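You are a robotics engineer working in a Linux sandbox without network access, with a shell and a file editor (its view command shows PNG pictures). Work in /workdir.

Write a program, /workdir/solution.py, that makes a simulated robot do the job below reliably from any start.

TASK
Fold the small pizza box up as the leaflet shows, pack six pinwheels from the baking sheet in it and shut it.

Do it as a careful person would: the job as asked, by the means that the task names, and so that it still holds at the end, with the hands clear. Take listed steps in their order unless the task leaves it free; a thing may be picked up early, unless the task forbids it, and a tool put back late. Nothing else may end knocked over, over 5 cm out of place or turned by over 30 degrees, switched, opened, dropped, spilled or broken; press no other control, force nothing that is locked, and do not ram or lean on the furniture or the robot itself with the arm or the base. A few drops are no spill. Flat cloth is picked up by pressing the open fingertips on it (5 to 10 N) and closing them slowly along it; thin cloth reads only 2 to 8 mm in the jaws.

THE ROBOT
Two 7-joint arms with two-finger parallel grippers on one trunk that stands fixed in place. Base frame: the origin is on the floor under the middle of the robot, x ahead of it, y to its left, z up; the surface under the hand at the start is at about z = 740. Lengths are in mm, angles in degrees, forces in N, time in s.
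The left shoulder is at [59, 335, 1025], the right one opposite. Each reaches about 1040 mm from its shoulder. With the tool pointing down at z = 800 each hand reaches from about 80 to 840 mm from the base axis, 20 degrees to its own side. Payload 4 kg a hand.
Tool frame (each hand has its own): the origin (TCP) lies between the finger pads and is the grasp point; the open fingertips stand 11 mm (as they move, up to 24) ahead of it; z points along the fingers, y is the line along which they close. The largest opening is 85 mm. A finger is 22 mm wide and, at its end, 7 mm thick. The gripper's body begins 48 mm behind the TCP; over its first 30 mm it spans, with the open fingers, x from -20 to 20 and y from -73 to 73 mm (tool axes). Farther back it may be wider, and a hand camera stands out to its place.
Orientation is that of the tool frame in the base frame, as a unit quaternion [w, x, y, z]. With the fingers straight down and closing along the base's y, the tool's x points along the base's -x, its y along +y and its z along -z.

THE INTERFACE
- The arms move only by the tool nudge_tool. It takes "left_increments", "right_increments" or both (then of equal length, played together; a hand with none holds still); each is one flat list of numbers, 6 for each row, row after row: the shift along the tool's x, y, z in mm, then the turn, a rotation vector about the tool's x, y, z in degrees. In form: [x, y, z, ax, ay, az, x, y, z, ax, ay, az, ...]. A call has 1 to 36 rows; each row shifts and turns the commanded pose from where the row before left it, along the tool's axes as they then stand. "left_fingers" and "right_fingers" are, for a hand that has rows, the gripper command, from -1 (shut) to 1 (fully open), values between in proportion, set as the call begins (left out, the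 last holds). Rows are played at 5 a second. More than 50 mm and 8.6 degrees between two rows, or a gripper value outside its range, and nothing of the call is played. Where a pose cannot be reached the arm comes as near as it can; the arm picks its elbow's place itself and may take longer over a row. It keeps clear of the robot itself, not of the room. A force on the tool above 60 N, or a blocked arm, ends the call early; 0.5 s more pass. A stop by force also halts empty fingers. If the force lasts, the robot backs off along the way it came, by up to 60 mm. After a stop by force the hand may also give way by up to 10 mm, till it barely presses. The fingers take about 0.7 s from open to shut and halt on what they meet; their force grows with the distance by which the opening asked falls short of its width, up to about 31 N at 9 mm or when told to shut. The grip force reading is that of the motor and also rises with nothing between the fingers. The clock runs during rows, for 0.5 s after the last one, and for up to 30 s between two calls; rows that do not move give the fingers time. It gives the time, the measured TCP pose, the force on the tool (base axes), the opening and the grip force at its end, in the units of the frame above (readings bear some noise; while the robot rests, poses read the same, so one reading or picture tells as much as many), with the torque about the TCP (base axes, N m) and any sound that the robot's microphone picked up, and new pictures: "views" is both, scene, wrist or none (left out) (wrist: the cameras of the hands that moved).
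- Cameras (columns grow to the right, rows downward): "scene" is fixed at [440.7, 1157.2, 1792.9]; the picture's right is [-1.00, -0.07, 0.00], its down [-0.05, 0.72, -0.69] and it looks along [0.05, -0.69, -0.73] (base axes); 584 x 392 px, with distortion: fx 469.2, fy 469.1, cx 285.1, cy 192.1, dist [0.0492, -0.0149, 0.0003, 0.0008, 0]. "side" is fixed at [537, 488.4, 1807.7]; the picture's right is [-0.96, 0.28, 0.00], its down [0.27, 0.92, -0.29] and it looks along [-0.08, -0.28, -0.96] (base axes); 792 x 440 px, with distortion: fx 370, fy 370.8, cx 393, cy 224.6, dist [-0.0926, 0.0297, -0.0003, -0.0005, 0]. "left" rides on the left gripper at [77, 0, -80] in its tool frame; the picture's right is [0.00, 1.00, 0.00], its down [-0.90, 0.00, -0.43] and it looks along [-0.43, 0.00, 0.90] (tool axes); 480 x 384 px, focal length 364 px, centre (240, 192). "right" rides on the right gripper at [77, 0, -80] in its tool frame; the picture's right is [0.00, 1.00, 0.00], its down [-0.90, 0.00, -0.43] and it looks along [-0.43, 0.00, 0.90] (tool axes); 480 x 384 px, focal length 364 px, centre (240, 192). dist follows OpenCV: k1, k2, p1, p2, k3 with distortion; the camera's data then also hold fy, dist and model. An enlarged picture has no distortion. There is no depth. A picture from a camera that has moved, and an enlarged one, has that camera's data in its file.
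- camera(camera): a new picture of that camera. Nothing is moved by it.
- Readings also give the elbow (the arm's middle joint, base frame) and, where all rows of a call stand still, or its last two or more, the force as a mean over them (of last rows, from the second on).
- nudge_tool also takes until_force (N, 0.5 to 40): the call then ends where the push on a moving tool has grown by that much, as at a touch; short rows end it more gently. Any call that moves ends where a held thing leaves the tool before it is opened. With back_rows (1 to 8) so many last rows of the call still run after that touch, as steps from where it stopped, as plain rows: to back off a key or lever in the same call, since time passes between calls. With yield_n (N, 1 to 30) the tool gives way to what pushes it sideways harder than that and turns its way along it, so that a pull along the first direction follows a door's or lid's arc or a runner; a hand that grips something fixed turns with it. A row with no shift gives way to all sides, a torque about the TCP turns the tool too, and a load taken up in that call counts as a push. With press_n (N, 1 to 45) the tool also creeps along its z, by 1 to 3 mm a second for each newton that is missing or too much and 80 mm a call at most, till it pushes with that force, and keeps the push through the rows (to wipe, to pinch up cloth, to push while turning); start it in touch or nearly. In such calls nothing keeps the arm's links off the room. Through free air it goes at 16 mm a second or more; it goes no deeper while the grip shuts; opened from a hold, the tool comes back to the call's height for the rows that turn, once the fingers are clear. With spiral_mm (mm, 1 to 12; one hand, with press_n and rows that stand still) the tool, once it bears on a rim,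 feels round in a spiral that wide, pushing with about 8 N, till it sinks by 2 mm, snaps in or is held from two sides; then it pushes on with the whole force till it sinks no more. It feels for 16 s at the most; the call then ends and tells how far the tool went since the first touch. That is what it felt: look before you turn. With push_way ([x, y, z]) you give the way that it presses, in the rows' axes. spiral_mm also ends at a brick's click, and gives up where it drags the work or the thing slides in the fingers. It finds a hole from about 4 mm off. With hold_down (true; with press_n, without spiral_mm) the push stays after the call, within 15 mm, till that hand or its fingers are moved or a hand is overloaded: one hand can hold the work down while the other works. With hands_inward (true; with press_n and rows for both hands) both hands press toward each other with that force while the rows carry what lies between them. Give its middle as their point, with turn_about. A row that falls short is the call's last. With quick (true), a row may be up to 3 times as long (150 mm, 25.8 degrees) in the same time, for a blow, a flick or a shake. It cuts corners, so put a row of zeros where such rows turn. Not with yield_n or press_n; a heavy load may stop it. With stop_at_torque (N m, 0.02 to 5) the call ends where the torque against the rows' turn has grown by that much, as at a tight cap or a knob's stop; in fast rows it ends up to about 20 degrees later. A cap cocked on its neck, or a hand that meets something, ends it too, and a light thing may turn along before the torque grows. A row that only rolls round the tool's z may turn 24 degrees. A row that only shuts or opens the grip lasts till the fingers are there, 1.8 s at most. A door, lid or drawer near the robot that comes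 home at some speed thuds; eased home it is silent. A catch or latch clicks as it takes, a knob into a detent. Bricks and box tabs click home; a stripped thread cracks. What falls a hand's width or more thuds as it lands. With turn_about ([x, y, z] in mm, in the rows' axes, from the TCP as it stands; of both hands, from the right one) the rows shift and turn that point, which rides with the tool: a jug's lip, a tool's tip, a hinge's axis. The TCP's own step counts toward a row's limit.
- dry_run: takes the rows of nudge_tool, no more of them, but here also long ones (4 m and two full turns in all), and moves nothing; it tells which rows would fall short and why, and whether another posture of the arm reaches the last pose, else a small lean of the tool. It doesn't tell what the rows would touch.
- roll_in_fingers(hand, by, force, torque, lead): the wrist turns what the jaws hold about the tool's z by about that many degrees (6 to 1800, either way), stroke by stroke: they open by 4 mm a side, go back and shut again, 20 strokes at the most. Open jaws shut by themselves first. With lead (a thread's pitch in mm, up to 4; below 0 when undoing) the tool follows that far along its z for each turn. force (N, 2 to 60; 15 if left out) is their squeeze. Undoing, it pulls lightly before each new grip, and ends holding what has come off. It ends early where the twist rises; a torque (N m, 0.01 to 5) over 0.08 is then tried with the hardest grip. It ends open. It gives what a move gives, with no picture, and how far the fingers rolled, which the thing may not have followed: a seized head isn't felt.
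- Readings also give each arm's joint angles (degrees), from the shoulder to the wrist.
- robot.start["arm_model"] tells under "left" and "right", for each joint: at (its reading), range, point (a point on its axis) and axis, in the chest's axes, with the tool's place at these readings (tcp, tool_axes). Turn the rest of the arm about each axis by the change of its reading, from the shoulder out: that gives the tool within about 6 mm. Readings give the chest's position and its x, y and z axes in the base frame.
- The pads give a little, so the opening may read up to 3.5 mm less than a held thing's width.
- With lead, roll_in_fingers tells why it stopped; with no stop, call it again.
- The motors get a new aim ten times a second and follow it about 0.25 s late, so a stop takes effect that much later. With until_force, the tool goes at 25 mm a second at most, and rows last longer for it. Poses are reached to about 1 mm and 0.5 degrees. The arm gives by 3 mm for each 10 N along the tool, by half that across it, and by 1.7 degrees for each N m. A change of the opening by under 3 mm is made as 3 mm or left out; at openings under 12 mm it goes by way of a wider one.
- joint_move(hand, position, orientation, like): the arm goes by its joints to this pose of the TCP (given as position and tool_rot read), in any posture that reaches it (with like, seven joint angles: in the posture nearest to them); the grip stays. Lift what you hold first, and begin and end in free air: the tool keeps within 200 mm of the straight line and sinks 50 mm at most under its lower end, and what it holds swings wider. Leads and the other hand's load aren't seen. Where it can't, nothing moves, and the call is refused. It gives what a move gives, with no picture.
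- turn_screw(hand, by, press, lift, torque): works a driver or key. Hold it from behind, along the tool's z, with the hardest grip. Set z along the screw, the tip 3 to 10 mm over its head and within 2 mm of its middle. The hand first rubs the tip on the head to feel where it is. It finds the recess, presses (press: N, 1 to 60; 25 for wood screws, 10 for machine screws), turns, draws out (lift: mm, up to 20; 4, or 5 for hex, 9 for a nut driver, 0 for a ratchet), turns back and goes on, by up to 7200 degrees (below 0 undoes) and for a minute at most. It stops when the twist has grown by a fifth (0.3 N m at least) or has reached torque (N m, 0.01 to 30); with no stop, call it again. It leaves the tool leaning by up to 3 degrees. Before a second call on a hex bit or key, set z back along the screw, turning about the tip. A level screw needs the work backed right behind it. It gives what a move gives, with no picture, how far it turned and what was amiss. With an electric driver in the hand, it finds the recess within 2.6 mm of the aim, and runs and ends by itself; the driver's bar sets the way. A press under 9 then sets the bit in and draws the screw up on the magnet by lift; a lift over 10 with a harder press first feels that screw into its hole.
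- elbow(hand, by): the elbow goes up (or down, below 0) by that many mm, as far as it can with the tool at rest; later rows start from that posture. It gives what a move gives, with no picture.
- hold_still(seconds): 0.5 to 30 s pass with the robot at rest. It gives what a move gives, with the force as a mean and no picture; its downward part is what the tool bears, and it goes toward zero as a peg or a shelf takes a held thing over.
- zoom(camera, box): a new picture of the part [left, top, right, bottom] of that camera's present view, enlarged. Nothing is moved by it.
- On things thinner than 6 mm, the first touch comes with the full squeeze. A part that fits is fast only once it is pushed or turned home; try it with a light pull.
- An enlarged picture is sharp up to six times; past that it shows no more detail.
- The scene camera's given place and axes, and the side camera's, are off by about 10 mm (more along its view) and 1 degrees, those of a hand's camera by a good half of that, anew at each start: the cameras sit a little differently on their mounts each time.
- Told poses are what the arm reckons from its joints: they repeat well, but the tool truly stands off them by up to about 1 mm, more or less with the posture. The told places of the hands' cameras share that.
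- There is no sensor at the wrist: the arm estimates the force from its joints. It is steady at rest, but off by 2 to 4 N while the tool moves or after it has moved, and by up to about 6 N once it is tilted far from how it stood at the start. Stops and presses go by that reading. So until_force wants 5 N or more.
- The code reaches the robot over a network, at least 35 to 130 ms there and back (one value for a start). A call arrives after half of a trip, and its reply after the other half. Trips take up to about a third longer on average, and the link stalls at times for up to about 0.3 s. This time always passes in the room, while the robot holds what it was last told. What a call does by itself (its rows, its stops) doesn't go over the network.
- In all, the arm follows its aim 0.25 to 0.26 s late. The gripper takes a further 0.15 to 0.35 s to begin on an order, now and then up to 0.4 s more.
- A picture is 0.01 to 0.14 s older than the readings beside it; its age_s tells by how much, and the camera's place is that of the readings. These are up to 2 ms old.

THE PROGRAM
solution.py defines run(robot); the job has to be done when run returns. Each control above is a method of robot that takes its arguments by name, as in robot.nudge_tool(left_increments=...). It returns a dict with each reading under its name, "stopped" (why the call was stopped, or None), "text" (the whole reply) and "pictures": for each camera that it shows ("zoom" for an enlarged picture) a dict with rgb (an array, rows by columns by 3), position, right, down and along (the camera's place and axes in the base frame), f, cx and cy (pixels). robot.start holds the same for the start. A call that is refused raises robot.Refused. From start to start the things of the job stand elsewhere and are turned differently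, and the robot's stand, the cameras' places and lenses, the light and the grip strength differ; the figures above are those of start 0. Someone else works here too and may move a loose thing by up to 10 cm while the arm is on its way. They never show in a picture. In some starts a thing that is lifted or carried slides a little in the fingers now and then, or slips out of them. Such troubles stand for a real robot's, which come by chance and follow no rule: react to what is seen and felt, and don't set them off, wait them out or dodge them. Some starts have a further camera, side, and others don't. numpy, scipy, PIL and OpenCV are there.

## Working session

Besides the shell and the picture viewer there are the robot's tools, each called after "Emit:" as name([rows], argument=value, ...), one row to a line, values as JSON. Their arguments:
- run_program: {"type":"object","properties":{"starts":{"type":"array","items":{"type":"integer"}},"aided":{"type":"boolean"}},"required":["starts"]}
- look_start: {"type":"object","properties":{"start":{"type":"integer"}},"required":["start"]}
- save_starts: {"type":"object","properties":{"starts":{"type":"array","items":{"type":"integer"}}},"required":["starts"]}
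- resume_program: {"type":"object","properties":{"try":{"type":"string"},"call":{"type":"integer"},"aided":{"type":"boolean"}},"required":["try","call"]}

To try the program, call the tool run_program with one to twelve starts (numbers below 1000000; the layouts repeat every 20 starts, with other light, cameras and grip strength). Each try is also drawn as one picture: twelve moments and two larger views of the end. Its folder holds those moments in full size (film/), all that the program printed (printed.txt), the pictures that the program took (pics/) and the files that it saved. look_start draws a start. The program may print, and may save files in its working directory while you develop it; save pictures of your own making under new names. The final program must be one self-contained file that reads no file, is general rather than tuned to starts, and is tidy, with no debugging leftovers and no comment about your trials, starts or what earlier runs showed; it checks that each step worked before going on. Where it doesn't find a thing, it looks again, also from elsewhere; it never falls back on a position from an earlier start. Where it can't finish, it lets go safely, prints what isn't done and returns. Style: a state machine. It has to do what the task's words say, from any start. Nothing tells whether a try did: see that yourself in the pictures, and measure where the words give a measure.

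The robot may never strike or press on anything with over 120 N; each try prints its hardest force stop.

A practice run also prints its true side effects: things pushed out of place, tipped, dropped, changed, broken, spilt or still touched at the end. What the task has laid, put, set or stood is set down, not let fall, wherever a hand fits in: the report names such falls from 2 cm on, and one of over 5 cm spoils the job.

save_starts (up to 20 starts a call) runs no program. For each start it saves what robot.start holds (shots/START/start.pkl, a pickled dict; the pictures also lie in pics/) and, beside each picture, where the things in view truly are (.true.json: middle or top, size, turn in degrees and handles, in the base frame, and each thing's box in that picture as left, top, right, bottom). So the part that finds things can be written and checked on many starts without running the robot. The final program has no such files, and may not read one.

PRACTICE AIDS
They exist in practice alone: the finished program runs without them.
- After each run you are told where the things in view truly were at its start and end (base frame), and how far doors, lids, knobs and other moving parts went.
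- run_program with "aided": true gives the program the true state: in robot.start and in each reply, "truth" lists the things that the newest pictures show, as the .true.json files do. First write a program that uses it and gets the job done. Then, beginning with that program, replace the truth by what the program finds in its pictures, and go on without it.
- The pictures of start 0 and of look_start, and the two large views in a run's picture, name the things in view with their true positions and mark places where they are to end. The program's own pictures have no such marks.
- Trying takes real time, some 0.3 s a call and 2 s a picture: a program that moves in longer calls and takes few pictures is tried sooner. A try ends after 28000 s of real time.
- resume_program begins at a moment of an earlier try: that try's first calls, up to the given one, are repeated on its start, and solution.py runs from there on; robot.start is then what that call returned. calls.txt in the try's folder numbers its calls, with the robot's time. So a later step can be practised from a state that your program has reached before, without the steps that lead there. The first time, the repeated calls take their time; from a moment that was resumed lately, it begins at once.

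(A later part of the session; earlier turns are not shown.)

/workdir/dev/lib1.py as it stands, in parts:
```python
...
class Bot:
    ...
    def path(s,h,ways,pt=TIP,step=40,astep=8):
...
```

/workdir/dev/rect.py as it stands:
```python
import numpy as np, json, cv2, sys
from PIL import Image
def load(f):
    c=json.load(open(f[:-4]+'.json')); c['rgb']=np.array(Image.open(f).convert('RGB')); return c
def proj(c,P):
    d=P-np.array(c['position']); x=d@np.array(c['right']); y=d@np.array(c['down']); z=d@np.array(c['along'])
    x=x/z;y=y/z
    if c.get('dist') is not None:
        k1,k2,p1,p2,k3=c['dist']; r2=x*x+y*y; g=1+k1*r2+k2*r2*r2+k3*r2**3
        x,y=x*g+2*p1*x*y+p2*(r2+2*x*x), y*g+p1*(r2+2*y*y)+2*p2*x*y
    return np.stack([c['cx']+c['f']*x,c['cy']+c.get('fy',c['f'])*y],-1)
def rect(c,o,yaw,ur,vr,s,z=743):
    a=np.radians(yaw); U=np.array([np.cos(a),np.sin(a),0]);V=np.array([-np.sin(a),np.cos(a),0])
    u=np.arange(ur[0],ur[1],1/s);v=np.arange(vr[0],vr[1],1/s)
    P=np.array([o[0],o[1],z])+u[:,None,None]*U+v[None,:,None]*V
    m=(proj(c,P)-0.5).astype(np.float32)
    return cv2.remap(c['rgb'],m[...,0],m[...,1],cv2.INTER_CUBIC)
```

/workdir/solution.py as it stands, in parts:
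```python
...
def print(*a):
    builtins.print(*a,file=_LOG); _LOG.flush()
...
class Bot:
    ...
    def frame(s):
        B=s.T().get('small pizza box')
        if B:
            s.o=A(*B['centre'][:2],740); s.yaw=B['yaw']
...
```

View /tmp/a.png

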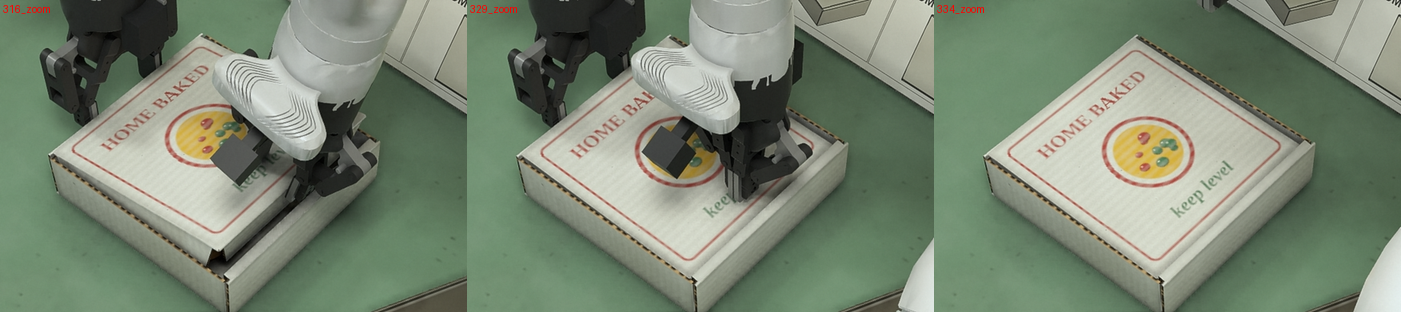

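```bash
cd /workdir
cp solution.py dev/close047.py
cat > dev/lay.py <<'E'
import json,glob,pickle,numpy as np
def things(k):
    T={}; P=[]
    for f in sorted(glob.glob(f'/workdir/shots/{k}/pics/*.true.json')):
        t=json.load(open(f)); t=t['things'] if isinstance(t,dict) else t
        for x in t:
            if x['name']=='pinwheel':
                if x['centre'] not in [p['centre'] for p in P]: P.append(x)
            else: T[x['name']]=x
    return T,P
if __name__=='__main__':
    for k in range(20):
        T,P=things(k); S=pickle.load(open(f'/workdir/shots/{k}/start.pkl','rb'))
        f=lambda n:'%4d %4d %4d'%(*T[n]['centre'][:2],T[n]['yaw']) if n in T else ' '*14
        print(k,'|',f('small pizza box'),'|',f('pizza box leaflet'),'|',f('baking sheet'),'|',T['small pizza box']['size'],T['small pizza box']['foot_top_z'][0],P[0]['size'] if P else '',len(P),list(S['pictures'])[-1],[round(x) for x in S['left_position']],[round(x) for x in S['right_position']],[(n[:12],[int(c) for c in T[n]['centre'][:2]]) for n in T if 'pizza' not in n and 'baking' not in n])
E
python3 dev/lay.py | cut -c1-260
```

```text
0 |  429  259    9 |                |                | [193.0, 203.0, 3.0] 740.0 [45.0, 44.0, 23.0] 6 side [492, 229, 997] [423, -182, 1071] []
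1 |  393  225  -10 |  698  222  -94 |  442 -163  164 | [193.0, 203.0, 3.0] 740.0 [45.0, 44.0, 23.0] 6 side [444, 120, 1045] [502, -209, 1057] []
2 |  546  216   30 |                |                | [193.0, 203.0, 3.0] 740.0 [45.0, 44.0, 23.0] 6 side [500, 211, 1016] [496, -221, 1063] []
3 |  400  273   16 |  766  277  -71 |  428 -110   17 | [193.0, 203.0, 3.0] 740.0 [45.0, 44.0, 23.0] 6 side [498, 219, 1045] [498, -219, 1030] []
4 |  378  111   -3 |                |  456 -261  -42 | [193.0, 203.0, 3.0] 740.0 [45.0, 44.0, 23.0] 6 side [459, 28, 993] [516, -380, 977] []
5 |  393  239   10 |                |  579 -170  133 | [193.0, 203.0, 3.0] 740.0 [45.0, 44.0, 23.0] 6 side [448, 101, 1068] [412, -204, 1076] []
6 |  376   48    1 |                |  454 -343 -140 | [193.0, 203.0, 3.0] 740.0 [45.0, 44.0, 23.0] 6 side [375, 14, 1047] [471, -498, 1046] []
7 |  453  176    0 |  775  113  -94 |  409 -205  153 | [193.0, 203.0, 3.0] 740.0 [45.0, 44.0, 23.0] 6 side [534, 98, 1007] [551, -314, 992] [('box of yello', [835, -330])]
8 |  402  193  -13 |  751  184 -103 |  468 -203 -116 | [193.0, 203.0, 3.0] 740.0 [45.0, 44.0, 23.0] 6 side [516, 169, 1037] [532, -331, 1003] []
9 |  456  140  -16 |                |  455 -301  -66 | [193.0, 203.0, 3.0] 740.0 [45.0, 44.0, 23.0] 6 side [454, 72, 1071] [458, -482, 1064] []
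10 |  487  183   28 |  799  135  -87 |  418 -205   24 | [193.0, 203.0, 3.0] 740.0 [45.0, 44.0, 23.0] 6 side [538, 77, 1021] [458, -293, 1026] []
11 |  442  171   20 |  731  160  -95 |                | [193.0, 203.0, 3.0] 740.0 [45.0, 44.0, 23.0] 6 side [526, 135, 1002] [536, -403, 1029] []
12 |  331  171    4 |  745  107  -78 |  433 -275  158 | [193.0, 203.0, 3.0] 740.0 [45.0, 44.0, 23.0] 6 side [453, 80, 1037] [541, -496, 999] [('box of yello', [835, -380])]
13 |  397  183  -15 |  768  178  -85 |  435 -172   56 | [193.0, 203.0, 3.0] 740.0 [45.0, 44.0, 23.0] 6 side [538, 71, 1066] [522, -330, 1012] [('box of yello', [835, -330])]
14 |  420  247    2 |  726  262 -101 |  497 -163 -101 | [193.0, 203.0, 3.0] 740.0 [45.0, 44.0, 23.0] 6 side [524, 145, 1034] [502, -208, 983] []
15 |  395  308  -28 |                |  510 -131  114 | [193.0, 203.0, 3.0] 740.0 [45.0, 44.0, 23.0] 6 side [437, 141, 1080] [505, -202, 1000] [('box of yello', [885, -230])]
16 |  397  259   13 |                |  508 -119 -150 | [193.0, 203.0, 3.0] 740.0 [45.0, 44.0, 23.0] 6 side [416, 197, 1075] [501, -211, 1049] []
17 |  401  255    2 |  712  305 -101 |                | [193.0, 203.0, 3.0] 740.0 [45.0, 44.0, 23.0] 6 side [545, 274, 981] [514, -173, 1041] []
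18 |  377  213   -7 |  735  269  -85 |  505 -180 -113 | [193.0, 203.0, 3.0] 740.0 [45.0, 44.0, 23.0] 6 side [516, 168, 1034] [514, -359, 973] []
19 |  440  217   -1 |  739  168  -87 |                | [193.0, 203.0, 3.0] 740.0 [45.0, 44.0, 23.0] 6 side [517, 166, 974] [505, -202, 1032] []
```

```bash
cd /workdir; cat > /tmp/m.py <<'E'
import sys; sys.path.insert(0,'dev')
from rect import *
from lay import things
ims=[]
for k in range(20):
    a=[rect(load(f'shots/{k}/pics/000_{n}.png'),(0,0),0,(100,950),(-550,750),.26,740)[::-1,::-1].copy() for n in('side','scene')]
    g=[((x[...,1].astype(int)-x[...,0])>12).mean() for x in a]
    im=a[int(g[1]>g[0])]
    for x in range(200,950,100): cv2.line(im,(0,int((950-x)*.26)),(6,int((950-x)*.26)),(255,0,0))
    cv2.line(im,(int(750*.26),0),(int(750*.26),10),(255,0,0))
    cv2.putText(im,str(k),(8,16),0,.55,(255,0,255),2); ims.append(im)
Image.fromarray(np.vstack([np.hstack(ims[i:i+4]) for i in range(0,20,4)])).save('/tmp/a.png')
E
python3 /tmp/m.py
```

```text
(no output)
```

View /tmp/a.png

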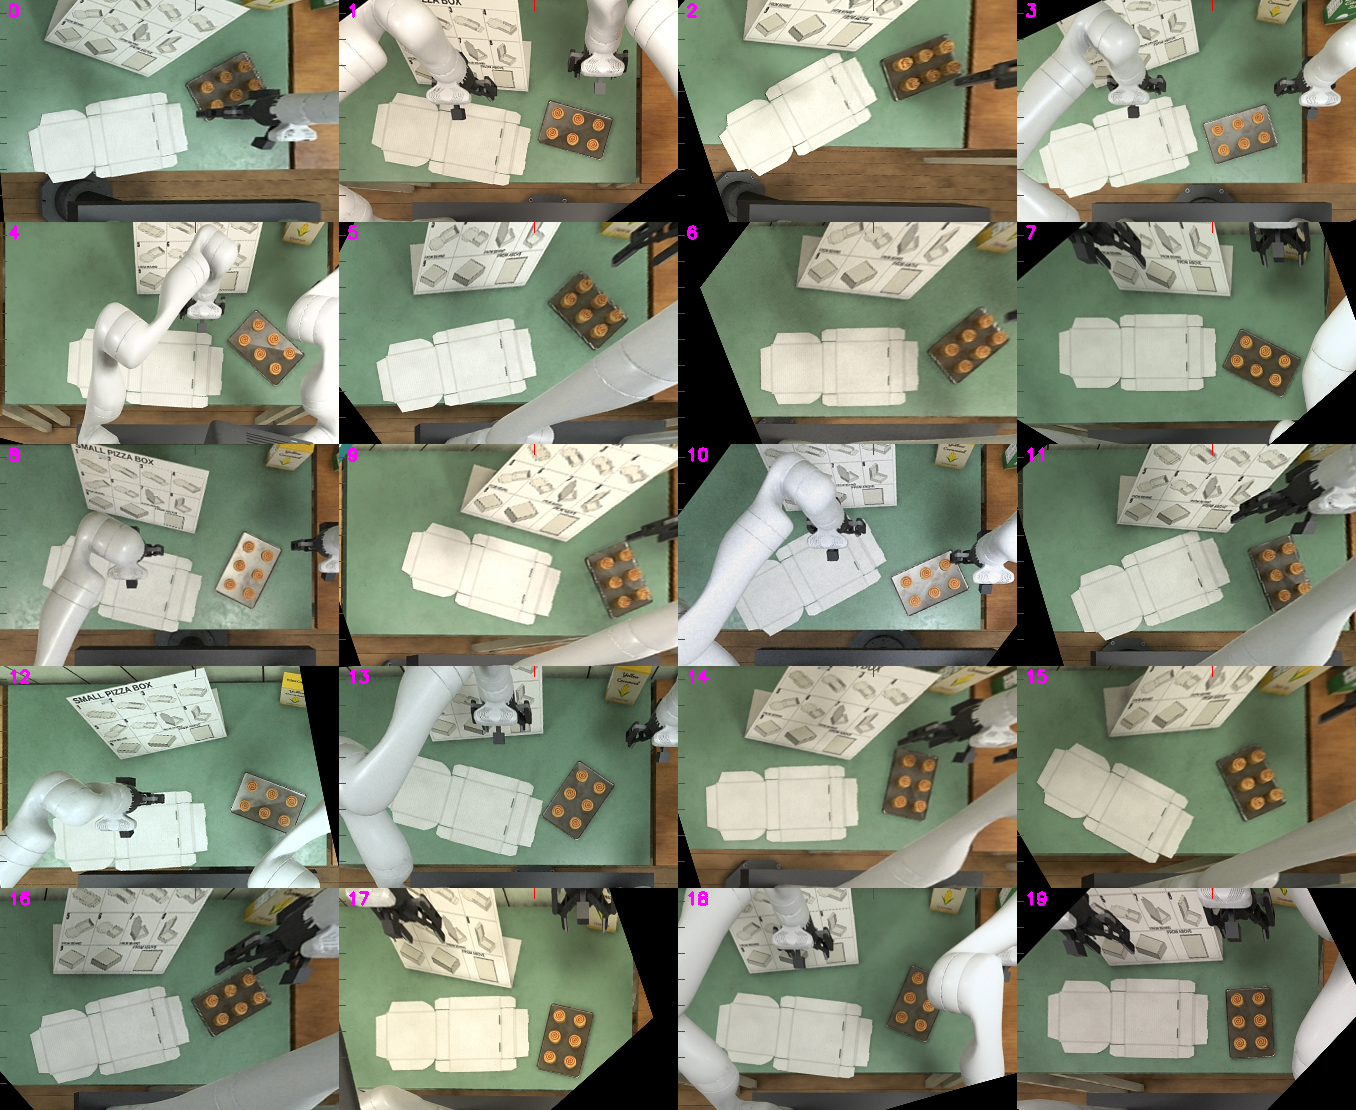

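```bash
cd /workdir; for r in 026 027 028 034 038; do echo "== $r"; sed -n '/^def run/,$p' runs/${r}_start7/solution.py | cut -c1-250; done; grep -v '^ ' runs/026_start7/log.txt | cut -c1-170 | head -50; ls -l --time-style=full-iso runs/026_start7/solution.py runs/026_start7/film.png runs/026_start7/pics | head -5
```

```text
== 026
def run(robot):
    b=Bot(robot)
    b.go(R_,(-40,-40,150,-10,-30,-20),(-40,-40,15),f=-1); b.hold(R_,40)
    b.go(L,(120,40,220,6,0,270),views='both'); b.frame()
    fold_panel(b,L,(96.5,-10),(1,0),49.6,270,152,lean2=(8,15),dwell=10)
    b.free(R_,60); b.go(R_,(-100,-150,180,0,0,-90),quiet=1)
    b.go(L,(30,20,150,10,30,270),(30,20,15),f=-1); b.hold(L,40); b.frame()
    fold_panel(b,R_,(-96.5,0),(-1,0),49.6,-90,152,lean2=(-8,-15),dwell=10); b.frame()
    fold_ear(b,R_,-1,-1,-90,(0,-5),angle=138,side=84); b.frame(); repush(b,R_,-1,-90)
    fold_ear(b,R_,1,-1,-90,(0,-5),angle=138,side=84); repush(b,R_,1,-90)
    b.go(R_,(0,-230,150,0,-5,0),views='both'); b.frame()
    front_up(b,R_,12,0); b.frame()
    roll_over(b,R_,0,0)
    b.snap((0,-100,30),160)
== 027
def run(robot):
    b=Bot(robot); h=R_; u=0; roll=0
    b.sync(h)
    T=lambda z,l:(u,-103.5,z,0,-l,roll)
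    ptt=pad(36,roll,A(0,-1)); show(b,h,ptt,'start')
    b.go(h,T(11,0),pt=ptt,step=3); show(b,h,ptt,'low')
    for g in (27,19,12,0):
        b.grip(h,fcmd(g),3)
        ptt=pad(max(g,9),roll,A(0,-1))
        b.go(h,T(11,0),pt=ptt); show(b,h,ptt,'B4 g%s f%s %s'%(b.last[h+'_finger_gap'],b.last[h+'_finger_force'],snd(b)))
    b.snap((0,-100,30),160)
    b.grip(h,fcmd(30)); show(b,h,ptt,'open'); b.sync(h)
    b.go(h,(u,-98,120),views='both'); show(b,h,ptt,'up')
    b.snap((0,-100,30),160)
== 028
def run(robot):
    b=Bot(robot); h=R_; u=0; roll=0
    b.sync(h)
    T=lambda z,l:(u,-103.5,z,0,-l,roll)
    ptt=pad(36,roll,A(0,-1))
    S=lambda t: show(b,h,ptt,'%s g%s f%s %s'%(t,b.last[h+'_finger_gap'],b.last[h+'_finger_force'],snd(b)))
    b.go(h,T(21,0),pt=ptt,step=3); S('low')
    for g in (26,17):
        b.grip(h,fcmd(g),3)
        ptt=pad(max(g,9),roll,A(0,-1))
        b.go(h,T(21,0),pt=ptt); S('B4')
    b.grip(h,-1,3); S('shut')
    for l in (5,10,15,20):
        ptt=pad(b.last[h+'_finger_gap'],roll,A(0,-1))
        b.go(h,T(21+l*.15,l),pt=ptt,astep=2); S('lean%d'%l)
        if b.last[h+'_finger_gap']<12: break
    ptt=pad(10,roll,A(0,-1))
    b.go(h,T(20,0),pt=ptt,astep=2); S('lean0')
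    b.go(h,T(12,0),pt=ptt,step=2); S('down')
    b.go(h,T(20,0),pt=ptt,step=2)
    b.snap((0,-100,30),160)
    b.grip(h,fcmd(30)); S('open'); b.sync(h)
    b.go(h,(u,-98,120),views='both'); show(b,h,ptt,'up')
    b.snap((0,-100,30),160)
== 034
def run(robot):
    b=Bot(robot)
    b.go(L,b.at(L)+A(0,0,40),quiet=1); b.sync(L); b.go(L,(30,60,120),(30,220,160,0,10,270))
    b.go(R_,(0,-20,90,0,-20,0),(0,-20,20,0,-20,0),f=-1); b.hold(R_,25); b.frame()
    for su in (1,-1): fold_ear(b,L,su,1,270,(0,8),angle=150,side=88.8,dwell=5)
    b.go(L,(120,330,160,0,20,270))
    b.go(R_,b.at(R_)+A(0,0,30),quiet=1); b.sync(R_)
    b.go(R_,(0,-20,110),(0,230,110,0,-30,0),(0,230,20,0,-30,0)); b.hold(R_,40); b.frame()
    fold_panel(b,L,(92.7,262),(1,0),42,270,150,lean2=(8,15))
    b.snap((0,200,30),260)
    b.go(L,(120,330,160,0,20,270),(-140,330,160,0,20,270))
    fold_panel(b,L,(-92.7,262),(-1,0),42,270,150,lean2=(-8,15))
    b.snap((0,200,30),260)
    b.go(L,(-100,380,160,0,20,270),(0,400,120,0,10,180))
    fold_panel(b,L,(0,343.5),(0,1),40.5,180,160,lean2=(0,10))
    b.go(L,(0,440,120,0,10,180))
    b.snap((0,200,30),260)
== 038
def run(robot):
    b=Bot(robot)
    b.go(R_,b.at(R_)+A(0,0,50),quiet=1); b.sync(R_); b.go(R_,(0,-20,110),(0,-330,160,0,-10,0))
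    b.go(L,(0,0,140,0,0,180))
    tip_back(b); b.frame()
    b.go(L,(0,-60,330,0,0,180),(120,200,330,0,20,180),views='both')
    g,lam=b.ang('back wall'),b.T().get('lid',{'now':0})['now']
    if g<30: return
    b.go(R_,(0,-98,140,0,0,0)); pinch_fw(b,R_,0)
    twist_wing(b,L,1,g,lam,126); b.frame()
    twist_wing(b,L,-1,g,lam,126); b.frame()
    twist_flap(b,L,g,lam)
    b.snap((0,150,120),300)
press z0=0.6 t27 x 143.3 -8.5 -0.0 F 17.1 -0.4 1.0 box 455,179,741 y0 t0 
up t32 x 132.3 -7.3 30.2 F 11.9 2.0 -1.6 box 454,179,741 y0 t0 RS=38.2 
back t34 x 145.2 -9.1 25.7 F -1.5 0.4 -1.0 box 454,179,741 y0 t0 RS=14 
over t40 x 70.4 -10.7 28.3 F 4.3 -0.3 11.0 box 454,180,741 y0 t0 RS=137.8 RFE=-5.2 RBE=-5.2 
set box 454,180,741 y0 t0 RS=83.4 
SHORT right 25.3 [30.7, 43.5, -21.0, 110.6, 50.7, -0.7, 66.8] [-2.2, 0.2, 0.6] []
press z0=0.4 t76 x -143.4 0.6 -0.2 F -13.4 -1.4 10.6 box 454,179,741 y0 t0 RS=83.3 
up t82 x -131.1 -0.9 23.6 F -12.5 -3.1 -0.5 box 460,178,741 y0 t0 LS=29.3 RS=83.3 
back t83 x -143.9 -1.0 26.2 F -0.8 0.6 0.2 box 460,178,741 y0 t0 LS=8.5 RS=83.3 
over t90 x -68.0 2.2 28.0 F -8.0 0.1 11.7 box 460,178,741 y0 t0 LS=139 RS=83.3 LFE=-7.3 LBE=-7.3 
set box 461,178,741 y0 t0 LS=84.3 RS=83.3 LFE=-5 LBE=-5 
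ear over r e 1.0 0.6 -0.9 F -1.1 -0.1 1.5 g 0.0 | box 461,178,741 y0 t0 LS=84.5 RS=83.3 LFE=137.1 
set box 461,178,741 y0 t0 LS=82.4 RS=83.3 LFE=79.8 
repush t126 x -109.2 -69.2 37.7 F -5.3 0.0 1.3 box 461,178,741 y0 t0 LS=92 RS=83.3 LFE=79.8 LBE=-5 
ear over r e 0.1 0.7 -1.0 F -0.9 0.6 0.6 g 0.0 | box 461,178,741 y0 t0 RS=82.9 LFE=79.8 RFE=137.6 
set box 461,178,741 y0 t0 LS=84.5 RS=81.1 RFE=80.5 
repush t150 x 109.1 -69.6 37.9 F -1.5 -0.8 -0.6 box 461,178,741 y0 t0 LS=84.5 RS=91.5 RFE=80.5 LBE=-5 
press z0=0.8 t164 x 13.4 -202.5 -0.3 F -3.3 -12.2 11.3 box 461,178,741 y0 t0 RS=83.5 LFE=79.8 RFE=80.5 
up t171 x 13.4 -188.0 35.7 F -2.9 -10.6 4.9 box 461,178,741 y0 t0 RS=83.5 LFE=79.8 RFE=80.5 WT=28.5 IW=15.5 
back t172 x 12.0 -205.0 35.7 F -2.0 1.4 -1.4 box 461,178,741 y0 t0 RS=83.5 LFE=79.8 RFE=80.5 WT=9.1 
over t178 x 12.9 -135.4 39.4 F -0.6 -3.1 1.0 box 461,178,741 y0 t0 RS=83.5 LFE=79.8 RFE=80.4 FW=6.3 WT=97 IW=12.4 
set box 461,178,741 y0 t0 RS=83.5 LFE=79.8 RFE=80.4 WT=56.7 IW=3.2 
press z0=0.2 t200 x 13.0 -149.3 -0.6 F -3.6 -13.1 10.2 box 461,178,741 y0 t0 RS=83.5 LFE=79.8 RFE=80.4 WT=88.3 IW=6.8 
up t207 x 13.1 -136.4 32.3 F -2.8 -10.7 4.1 box 461,179,741 y0 t0 RS=83.5 LFE=79.8 RFE=80.4 FW=41.6 WT=62.8 IW=3.3 
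back t208 x 11.9 -153.6 32.5 F -2.1 -0.6 -0.6 box 461,179,741 y0 t0 RS=83.5 LFE=79.8 RFE=80.4 FW=18.6 WT=59 IW=3.2 
FW t214 x 0.9 -106.2 37.4 F -2.8 -3.3 2.0 box 461,179,741 y0 t0 RS=80.7 LFE=88 RFE=88.3 FW=82.4 WT=56.3 IW=3.2 
g62 t217 x 0.5 -103.9 37.3 F 0.1 0.5 3.0 box 461,179,741 y0 t0 RS=81.1 LFE=93.1 RFE=93.2 FW=86.6 WT=55.5 IW=3.8 
g49 t219 x 0.7 -103.9 37.4 F -2.4 1.5 1.6 box 461,179,741 y0 t0 RS=81.8 LFE=94.1 RFE=94.1 FW=87.3 WT=58.1 IW=4.3 
g36 t222 x 0.6 -103.4 38.1 F -3.1 -1.4 2.7 box 461,179,741 y0 t0 RS=82.7 LFE=95.1 RFE=95.1 FW=87.9 WT=61.7 IW=5.1 
B3 t223 x 0.6 -104.1 36.3 F -3.9 -0.3 3.0 box 461,179,741 y0 t0 RS=85.3 LFE=95.6 RFE=95.7 FW=88.2 WT=72.3 IW=7 
B3 t224 x 0.2 -104.6 35.8 F -2.1 -0.1 3.3 box 461,179,741 y0 t0 RS=87.3 LFE=96.8 RFE=97 FW=89.6 WT=80.3 IW=7.6 
B3 t226 x 0.5 -104.1 34.9 F -2.1 -2.5 7.0 box 461,179,741 y0 t0 RS=89.1 LFE=97.6 RFE=97.8 FW=90.8 WT=85.3 IW=12.3 
B3 t227 x 0.8 -102.6 32.4 F -1.9 -0.9 8.8 box 461,179,741 y0 t0 RS=91.6 LFE=95.4 RFE=95.4 FW=90.7 WT=97.4 IW=15.7 
B3 t229 x 0.8 -103.3 30.8 F -1.9 -1.6 10.8 box 461,179,741 y0 t0 RS=91.6 LFE=93.5 RFE=93.5 FW=90.6 WT=98.9 IW=29.7 
STOP stopped in row 3 (right hand): the held thing left the tool; the commanded pose is now the measured one
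B4 g23.9 f3.9 [] t231 x 0.8 -102.8 28.7 F -2.5 -1.7 8.4 box 461,179,741 y0 t0 RS=91.6 LFE=91.6 RFE=91.6 FW=90.6 WT=98.4 IW=44.9 
B4 g18.5 f16.8 [] t233 x 0.5 -101.0 27.5 F -0.8 1.7 4.9 box 461,179,741 y0 t0 RS=91.5 LFE=89.6 RFE=89.6 FW=89.7 WT=97.8 IW=59.5 
B4 g17.6 f35.5 [] t234 x 0.6 -99.3 27.5 F -1.5 3.4 3.7 box 461,179,741 y0 t0 RS=91.4 LFE=89.6 RFE=89.6 FW=88.8 WT=96.8 IW=62.4 
open t237 x 0.4 -98.2 29.5 F -2.0 1.3 2.2 box 461,179,741 y0 t0 RS=90.2 LFE=89.5 RFE=89.5 FW=88 WT=92.9 IW=47.3 
up t238 x -0.0 -102.0 120.2 F -1.6 -0.2 1.0 box 461,179,741 y0 t0 RS=83.5 LFE=82.9 RFE=82.2 FW=51.5 WT=57.9 IW=32.6 
-rw-r--r-- 1 agent agent 1499362 1970-01-01 00:00:00.000000000 +0000 runs/026_start7/film.png
-rw-r--r-- 1 agent agent   11868 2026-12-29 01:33:51.752582027 +0000 runs/026_start7/solution.py

runs/026_start7/pics:
total 3864
```

```bash
cd /workdir; for d in runs/00[1-6]* runs/026* runs/039*; do echo $d $(ls $d/pics | grep -c 'left.png') $(ls $d/pics | grep -c 'right.png') $(ls $d/pics | grep -c true) $(ls $d/pics | grep -c zoom.png); done; ls runs/002*/pics | tr '\n' ' '; cat shots/7/pics/000_left.json; python3 -c "
import pickle
S=pickle.load(open('shots/7/start.pkl','rb')); print([k for k in S]); p=S['pictures']['left']; print({k:(v if k!='rgb' else v.shape) for k,v in p.items()}); p=S['pictures']['scene']; print({k:(v if k!='rgb' else v.shape) for k,v in p.items()})"; cat dev/m.py >/dev/null; python3 -c "import cv2,scipy,numpy;print(cv2.__version__,scipy.__version__,numpy.__version__)"
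```

```text
runs/002_start10 1 1 0 5
runs/003_start10 4 1 0 13
runs/004_start7 1 1 0 2
runs/005_start7 1 1 0 4
runs/006_start7 1 2 0 3
runs/026_start7 2 3 0 4
runs/039_start7 4 0 0 4
000_left.json 000_left.png 000_right.json 000_right.png 000_scene.json 000_scene.png 000_side.json 000_side.png 001_zoom.json 001_zoom.png 002_zoom.json 002_zoom.png 003_zoom.json 003_zoom.png 004_zoom.json 004_zoom.png 005_zoom.json 005_zoom.png {"position": [458.2, 99.1, 1086.4], "right": [-0.0011, 1.0, -0.0006], "down": [0.9028, 0.0012, 0.4301], "along": [0.4301, -0.0001, -0.9028], "f": 364.1, "cx": 240.0, "cy": 192.0, "age_s": 0.048}['stopped', 'text', 'time_s', 'left_position', 'left_tool_rot', 'left_force', 'left_torque', 'left_finger_gap', 'left_finger_force', 'left_joint angles', 'left_elbow', 'right_position', 'right_tool_rot', 'right_force', 'right_torque', 'right_finger_gap', 'right_finger_force', 'right_joint angles', 'right_elbow', 'chest position', 'chest axes', 'pictures', 'arm_model']
{'position': array([ 458.2,   99.1, 1086.4]), 'right': array([-1.1e-03,  1.0e+00, -6.0e-04]), 'down': array([0.9028, 0.0012, 0.4301]), 'along': array([ 4.301e-01, -1.000e-04, -9.028e-01]), 'f': 364.1, 'cx': 240.0, 'cy': 192.0, 'age_s': 0.048, 'rgb': (384, 480, 3)}
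{'position': array([ -38.9, -368.3, 1573.2]), 'right': array([ 0.6476, -0.762 ,  0.    ]), 'down': array([-0.6174, -0.5247, -0.5862]), 'along': array([ 0.4467,  0.3796, -0.8102]), 'f': 481.0, 'cx': 285.1, 'cy': 192.1, 'fy': 480.9, 'dist': array([ 0.0492, -0.0149,  0.0003,  0.0008,  0.    ]), 'model': 'radial', 'age_s': 0.053, 'rgb': (392, 584, 3)}
4.12.0 1.16.1 2.3.5
```

```bash
cd /workdir; mkdir -p src; cat > src/p0_head.py <<'E'
"""Fold the small pizza box, pack six pinwheels in it and shut it.

Lengths are in mm, angles in degrees.  The box frame has its origin on the
table under the middle of the box's floor; u points away from the robot, v
toward the lid and z up.  A hand's attitude is (lean toward u, lean toward v,
roll); at roll 0 its camera is on the robot's side and its jaws close along v.
A pose is a point followed by an attitude.
"""
import math
import re
from dataclasses import dataclass, field, replace

import cv2
import numpy as np
from scipy.spatial.transform import Rotation

LEFT, RIGHT = "left", "right"
NEAR, FAR = -1, 1                 # the two sides of the box, as signs of u
TABLE_Z = 740.0


class Trouble(Exception):
    """A step did not turn out as it should."""


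# ---------------------------------------------------------------- geometry

def vec(*values):
    return np.array(values, float)


def sin(angle):
    return math.sin(math.radians(angle))


def cos(angle):
    return math.cos(math.radians(angle))


def unit(v):
    return v / np.linalg.norm(v, axis=-1, keepdims=True)


def about_z(angle):
    return np.array([[cos(angle), -sin(angle), 0], [sin(angle), cos(angle), 0], [0, 0, 1]])


def turned(rotation_vector):
    return cv2.Rodrigues(np.radians(np.asarray(rotation_vector, float)))[0]


def wrapped(angle):
    return (angle + 180) % 360 - 180


def heading(angle):
    """The direction that rises from +v by this angle."""
    return vec(0, cos(angle), sin(angle))


U, V, UP = np.eye(3)


@dataclass(frozen=True)
class Frame:
    """An upright frame that stands on the table."""
    x: float = 0.0
    y: float = 0.0
    yaw: float = 0.0
    z: float = TABLE_Z

    def world(self, points):
        return np.asarray(points, float) @ about_z(self.yaw).T + vec(self.x, self.y, self.z)

    def local(self, points):
        return (np.asarray(points, float) - vec(self.x, self.y, self.z)) @ about_z(self.yaw)

    def offset(self, other):
        """How far apart two placings of the box are, at its walls."""
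        return math.hypot(self.x - other.x, self.y - other.y) + 2 * abs(wrapped(self.yaw - other.yaw))


# ---------------------------------------------------------------- the blank

HALF_CARD = 1.5
SIDE_HINGE, SIDE_HEIGHT, EAR_HINGE = 96.5, 49.6, 98.2
FRONT_HINGE, TOP_HINGE, INNER_HINGE, INNER_EDGE = -101.6, -150.7, -157.3, -204.0
BACK_HINGE, LID_HINGE, FLAP_HINGE, WING_HINGE = 101.4, 150.5, 343.5, 92.7
WALL_HEIGHT, LID_LENGTH = LID_HINGE - BACK_HINGE, FLAP_HINGE - LID_HINGE
DOUBLE_WALL = -98.3               # middle of the locked front wall


@dataclass(frozen=True)
class Panel:
    """A piece of the blank as it lies flat: its hinge, its outline and its cut edges."""
    parent: str
    hinge: tuple
    outward: tuple
    outline: list
    cuts: list


def side_name(su):
    return "near side" if su == NEAR else "far side"


def ear_name(su, sv):
    return ("near " if su == NEAR else "far ") + ("front ear" if sv < 0 else "back ear")


def wing_name(su):
    return "near wing" if su == NEAR else "far wing"


def make_blank():
    def across(parent, hinge, sv, edge, cut_end=False):
        other = [(-u, v) for u, v in reversed(edge)]
        cuts = [edge + other] if cut_end else [edge, other]
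        return Panel(parent, (0, hinge), (0, sv), edge + other, cuts)

    panels = {
        "floor": Panel("", (0, 0), (0, 1), [(su * SIDE_HINGE, v) for su, v in (
            (1, FRONT_HINGE), (1, BACK_HINGE), (-1, BACK_HINGE), (-1, FRONT_HINGE))], []),
        "front wall": across("floor", FRONT_HINGE, -1, [(99, FRONT_HINGE), (99, TOP_HINGE)]),
        "wall top": across("front wall", TOP_HINGE, -1, [(99, TOP_HINGE), (99, INNER_HINGE)]),
        "inner wall": across("wall top", INNER_HINGE, -1, [
            (94, INNER_HINGE), (91, INNER_EDGE), (71, INNER_EDGE), (70, -207), (37.5, -207),
            (36.5, INNER_EDGE)], True),
        "back wall": across("floor", BACK_HINGE, 1, [(99, BACK_HINGE), (99, LID_HINGE)]),
        "lid": Panel("back wall", (0, LID_HINGE), (0, 1), [(su * WING_HINGE, v) for su, v in (
            (1, LID_HINGE), (1, FLAP_HINGE), (-1, FLAP_HINGE), (-1, LID_HINGE))], []),
        "flap": across("lid", FLAP_HINGE, 1, [(88, FLAP_HINGE), (79, 384)], True),
    }
    edge = SIDE_HINGE + SIDE_HEIGHT
    ears = {-1: [(100.5, -EAR_HINGE), (100.5, -156.5), (145, -156.5), (145, -EAR_HINGE)],
            1: [(100.5, EAR_HINGE), (100.5, 152.5), (145, 152.5), (145, EAR_HINGE)]}
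    wing = [(WING_HINGE, 155), (109, 158.5), (122.5, 168), (131.5, 182), (134.7, 199), (134.7, 320),
            (WING_HINGE, 337)]
    for su in (NEAR, FAR):
        def mirrored(points):
            return [(su * u, v) for u, v in points]
        side = mirrored([(SIDE_HINGE, -EAR_HINGE), (edge, -EAR_HINGE), (edge, EAR_HINGE),
                         (SIDE_HINGE, EAR_HINGE)])
        panels[side_name(su)] = Panel("floor", (su * SIDE_HINGE, 0), (su, 0), side, [side[1:3]])
        for sv, ear in ears.items():
            panels[ear_name(su, sv)] = Panel(side_name(su), (0, sv * EAR_HINGE), (0, sv),
                                             mirrored(ear), [mirrored(ear)])
        panels[wing_name(su)] = Panel("lid", (su * WING_HINGE, 0), (su, 0), mirrored(wing), [mirrored(wing)])
    return panels


BLANK = make_blank()


def fold(angles):
    """For each panel, the rotation and shift that take it from flat to its place in the box frame."""
    placed = {"": (np.eye(3), np.zeros(3))}
    for name, panel in BLANK.items():
        rotation, shift = placed[panel.parent]
        if angles.get(name):
            own = turned(angles[name] * vec(panel.outward[1], -panel.outward[0], 0))
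            hinge = vec(*panel.hinge, HALF_CARD)
            rotation, shift = rotation @ own, shift + rotation @ (hinge - own @ hinge)
        placed[name] = rotation, shift
    return placed


def inside(points, polygon):
    """Which of the 2-d points lie in the polygon."""
    a = np.asarray(polygon, float)
    b = np.roll(a, -1, axis=0)
    x, y = points[:, :1], points[:, 1:2]
    crossing = a[:, 0] + (y - a[:, 1]) * (b[:, 0] - a[:, 0]) / (b[:, 1] - a[:, 1] + 1e-9)
    return (((a[:, 1] > y) != (b[:, 1] > y)) & (x < crossing)).sum(axis=1) % 2 == 1


def sample_edges(spacing=5.0):
    """Points along the cut edges of the flat blank: panel, point and outward direction."""
    names, points, normals = [], [], []
    for name, panel in BLANK.items():
        for cut in panel.cuts:
            for a, b in zip(np.array(cut[:-1], float), np.array(cut[1:], float)):
                count = int(np.linalg.norm(b - a) / spacing)
                normal = unit(vec(b[1] - a[1], a[0] - b[0]))
                if inside(((a + b) / 2 + normal / 2)[None], panel.outline)[0]:
                    normal = -normal
                for k in range(count):
                    names.append(name)
                    points.append((*(a + (b - a) * (k + 1) / (count + 1)), HALF_CARD))
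                    normals.append((*normal, 0))
    return np.array(names), np.array(points), np.array(normals)


EDGE_PANEL, EDGE_POINT, EDGE_NORMAL = sample_edges()
EDGES_OF = {name: np.flatnonzero(EDGE_PANEL == name) for name in BLANK}
E
cat > /tmp/ov.py <<'E'
import sys; sys.path.insert(0,'dev')
from rect import *
exec(open('src/p0_head.py').read())
import glob
for f in sorted(glob.glob('runs/003_start10/pics/*.json')):
    c=json.load(open(f)); print(f[-14:],c['position'],c['along'],round(c['f']))
E
python3 /tmp/ov.py; grep -n "def run" -A25 runs/003_start10/solution.py | cut -c1-200
```

```text
/000_left.json [461.8, 77.1, 1100.0] [0.4303, -0.001, -0.9027] 364
000_right.json [381.5, -292.5, 1105.9] [0.4308, -0.0014, -0.9025] 364
000_scene.json [44.6, 816.9, 1379.9] [0.3317, -0.6859, -0.6477] 430
/000_side.json [332.9, -81.1, 1801.7] [0.0859, 0.1167, -0.9895] 383
/001_left.json [417.6, 136.6, 1068.9] [0.7736, -0.0031, -0.6337] 364
/002_zoom.json [417.6, 136.6, 1069.2] [0.7736, -0.0028, -0.6336] 728
/003_zoom.json [417.7, 136.4, 1069.3] [0.7736, -0.0029, -0.6336] 728
/004_zoom.json [417.8, 136.3, 1069.3] [0.7734, -0.0028, -0.6339] 728
/005_zoom.json [417.8, 136.2, 1069.2] [0.7729, -0.0027, -0.6345] 728
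/006_zoom.json [417.8, 136.1, 1069.2] [0.7729, -0.0027, -0.6346] 728
/007_left.json [506.6, 148.3, 1079.5] [0.0002, -0.0011, -1.0] 364
/008_zoom.json [506.7, 148.4, 1079.3] [0.0004, -0.0006, -1.0] 874
/009_zoom.json [506.6, 148.4, 1079.2] [0.0006, -0.0004, -1.0] 874
/010_zoom.json [506.5, 148.3, 1079.2] [0.0008, -0.0004, -1.0] 874
/011_zoom.json [506.5, 148.3, 1079.1] [0.0011, -0.0002, -1.0] 874
/012_left.json [379.7, 386.4, 1078.6] [0.0019, 0.0004, -1.0] 364
/014_zoom.json [379.7, 386.4, 1078.6] [0.0019, 0.0004, -1.0] 874
/015_zoom.json [379.7, 386.4, 1078.6] [0.0019, 0.0003, -1.0] 874
/016_zoom.json [379.7, 386.4, 1078.5] [0.0019, 0.0003, -1.0] 874
/017_zoom.json [379.7, 386.4, 1078.5] [0.0019, 0.0003, -1.0] 874
45:def run(robot):
46-    b=Bot(robot)
47-    # leaflet
48-    b.go('left',[520,135,1030],ry(-25)@DOWN,views='wrist'); b.show('left'); print(b.last['text'])
49-    for bx in [[0,0,240,192],[240,0,480,192],[0,192,240,384],[240,192,480,384],[120,96,360,288]]:
50-        robot.zoom(camera='left',box=bx)
51-    # blank from above, camera straight down
52-    R=rz(28)@ry(25.4)@DOWN
53-    for k,(y,z) in enumerate([(-40,1080),(230,1080)]):
54-        c=np.array([487,183,0])+rz(28)@np.array([0,y,z])
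55-        r=b.go('left',c-R@np.array([77,0,-80]),R,views='wrist'); b.show('left')
56-        print(json.dumps(r['truth']))
57-        for bx in [[40,0,240,160],[240,0,440,160],[40,150,240,310],[240,150,440,310]]:
58-            robot.zoom(camera='left',box=bx)
```

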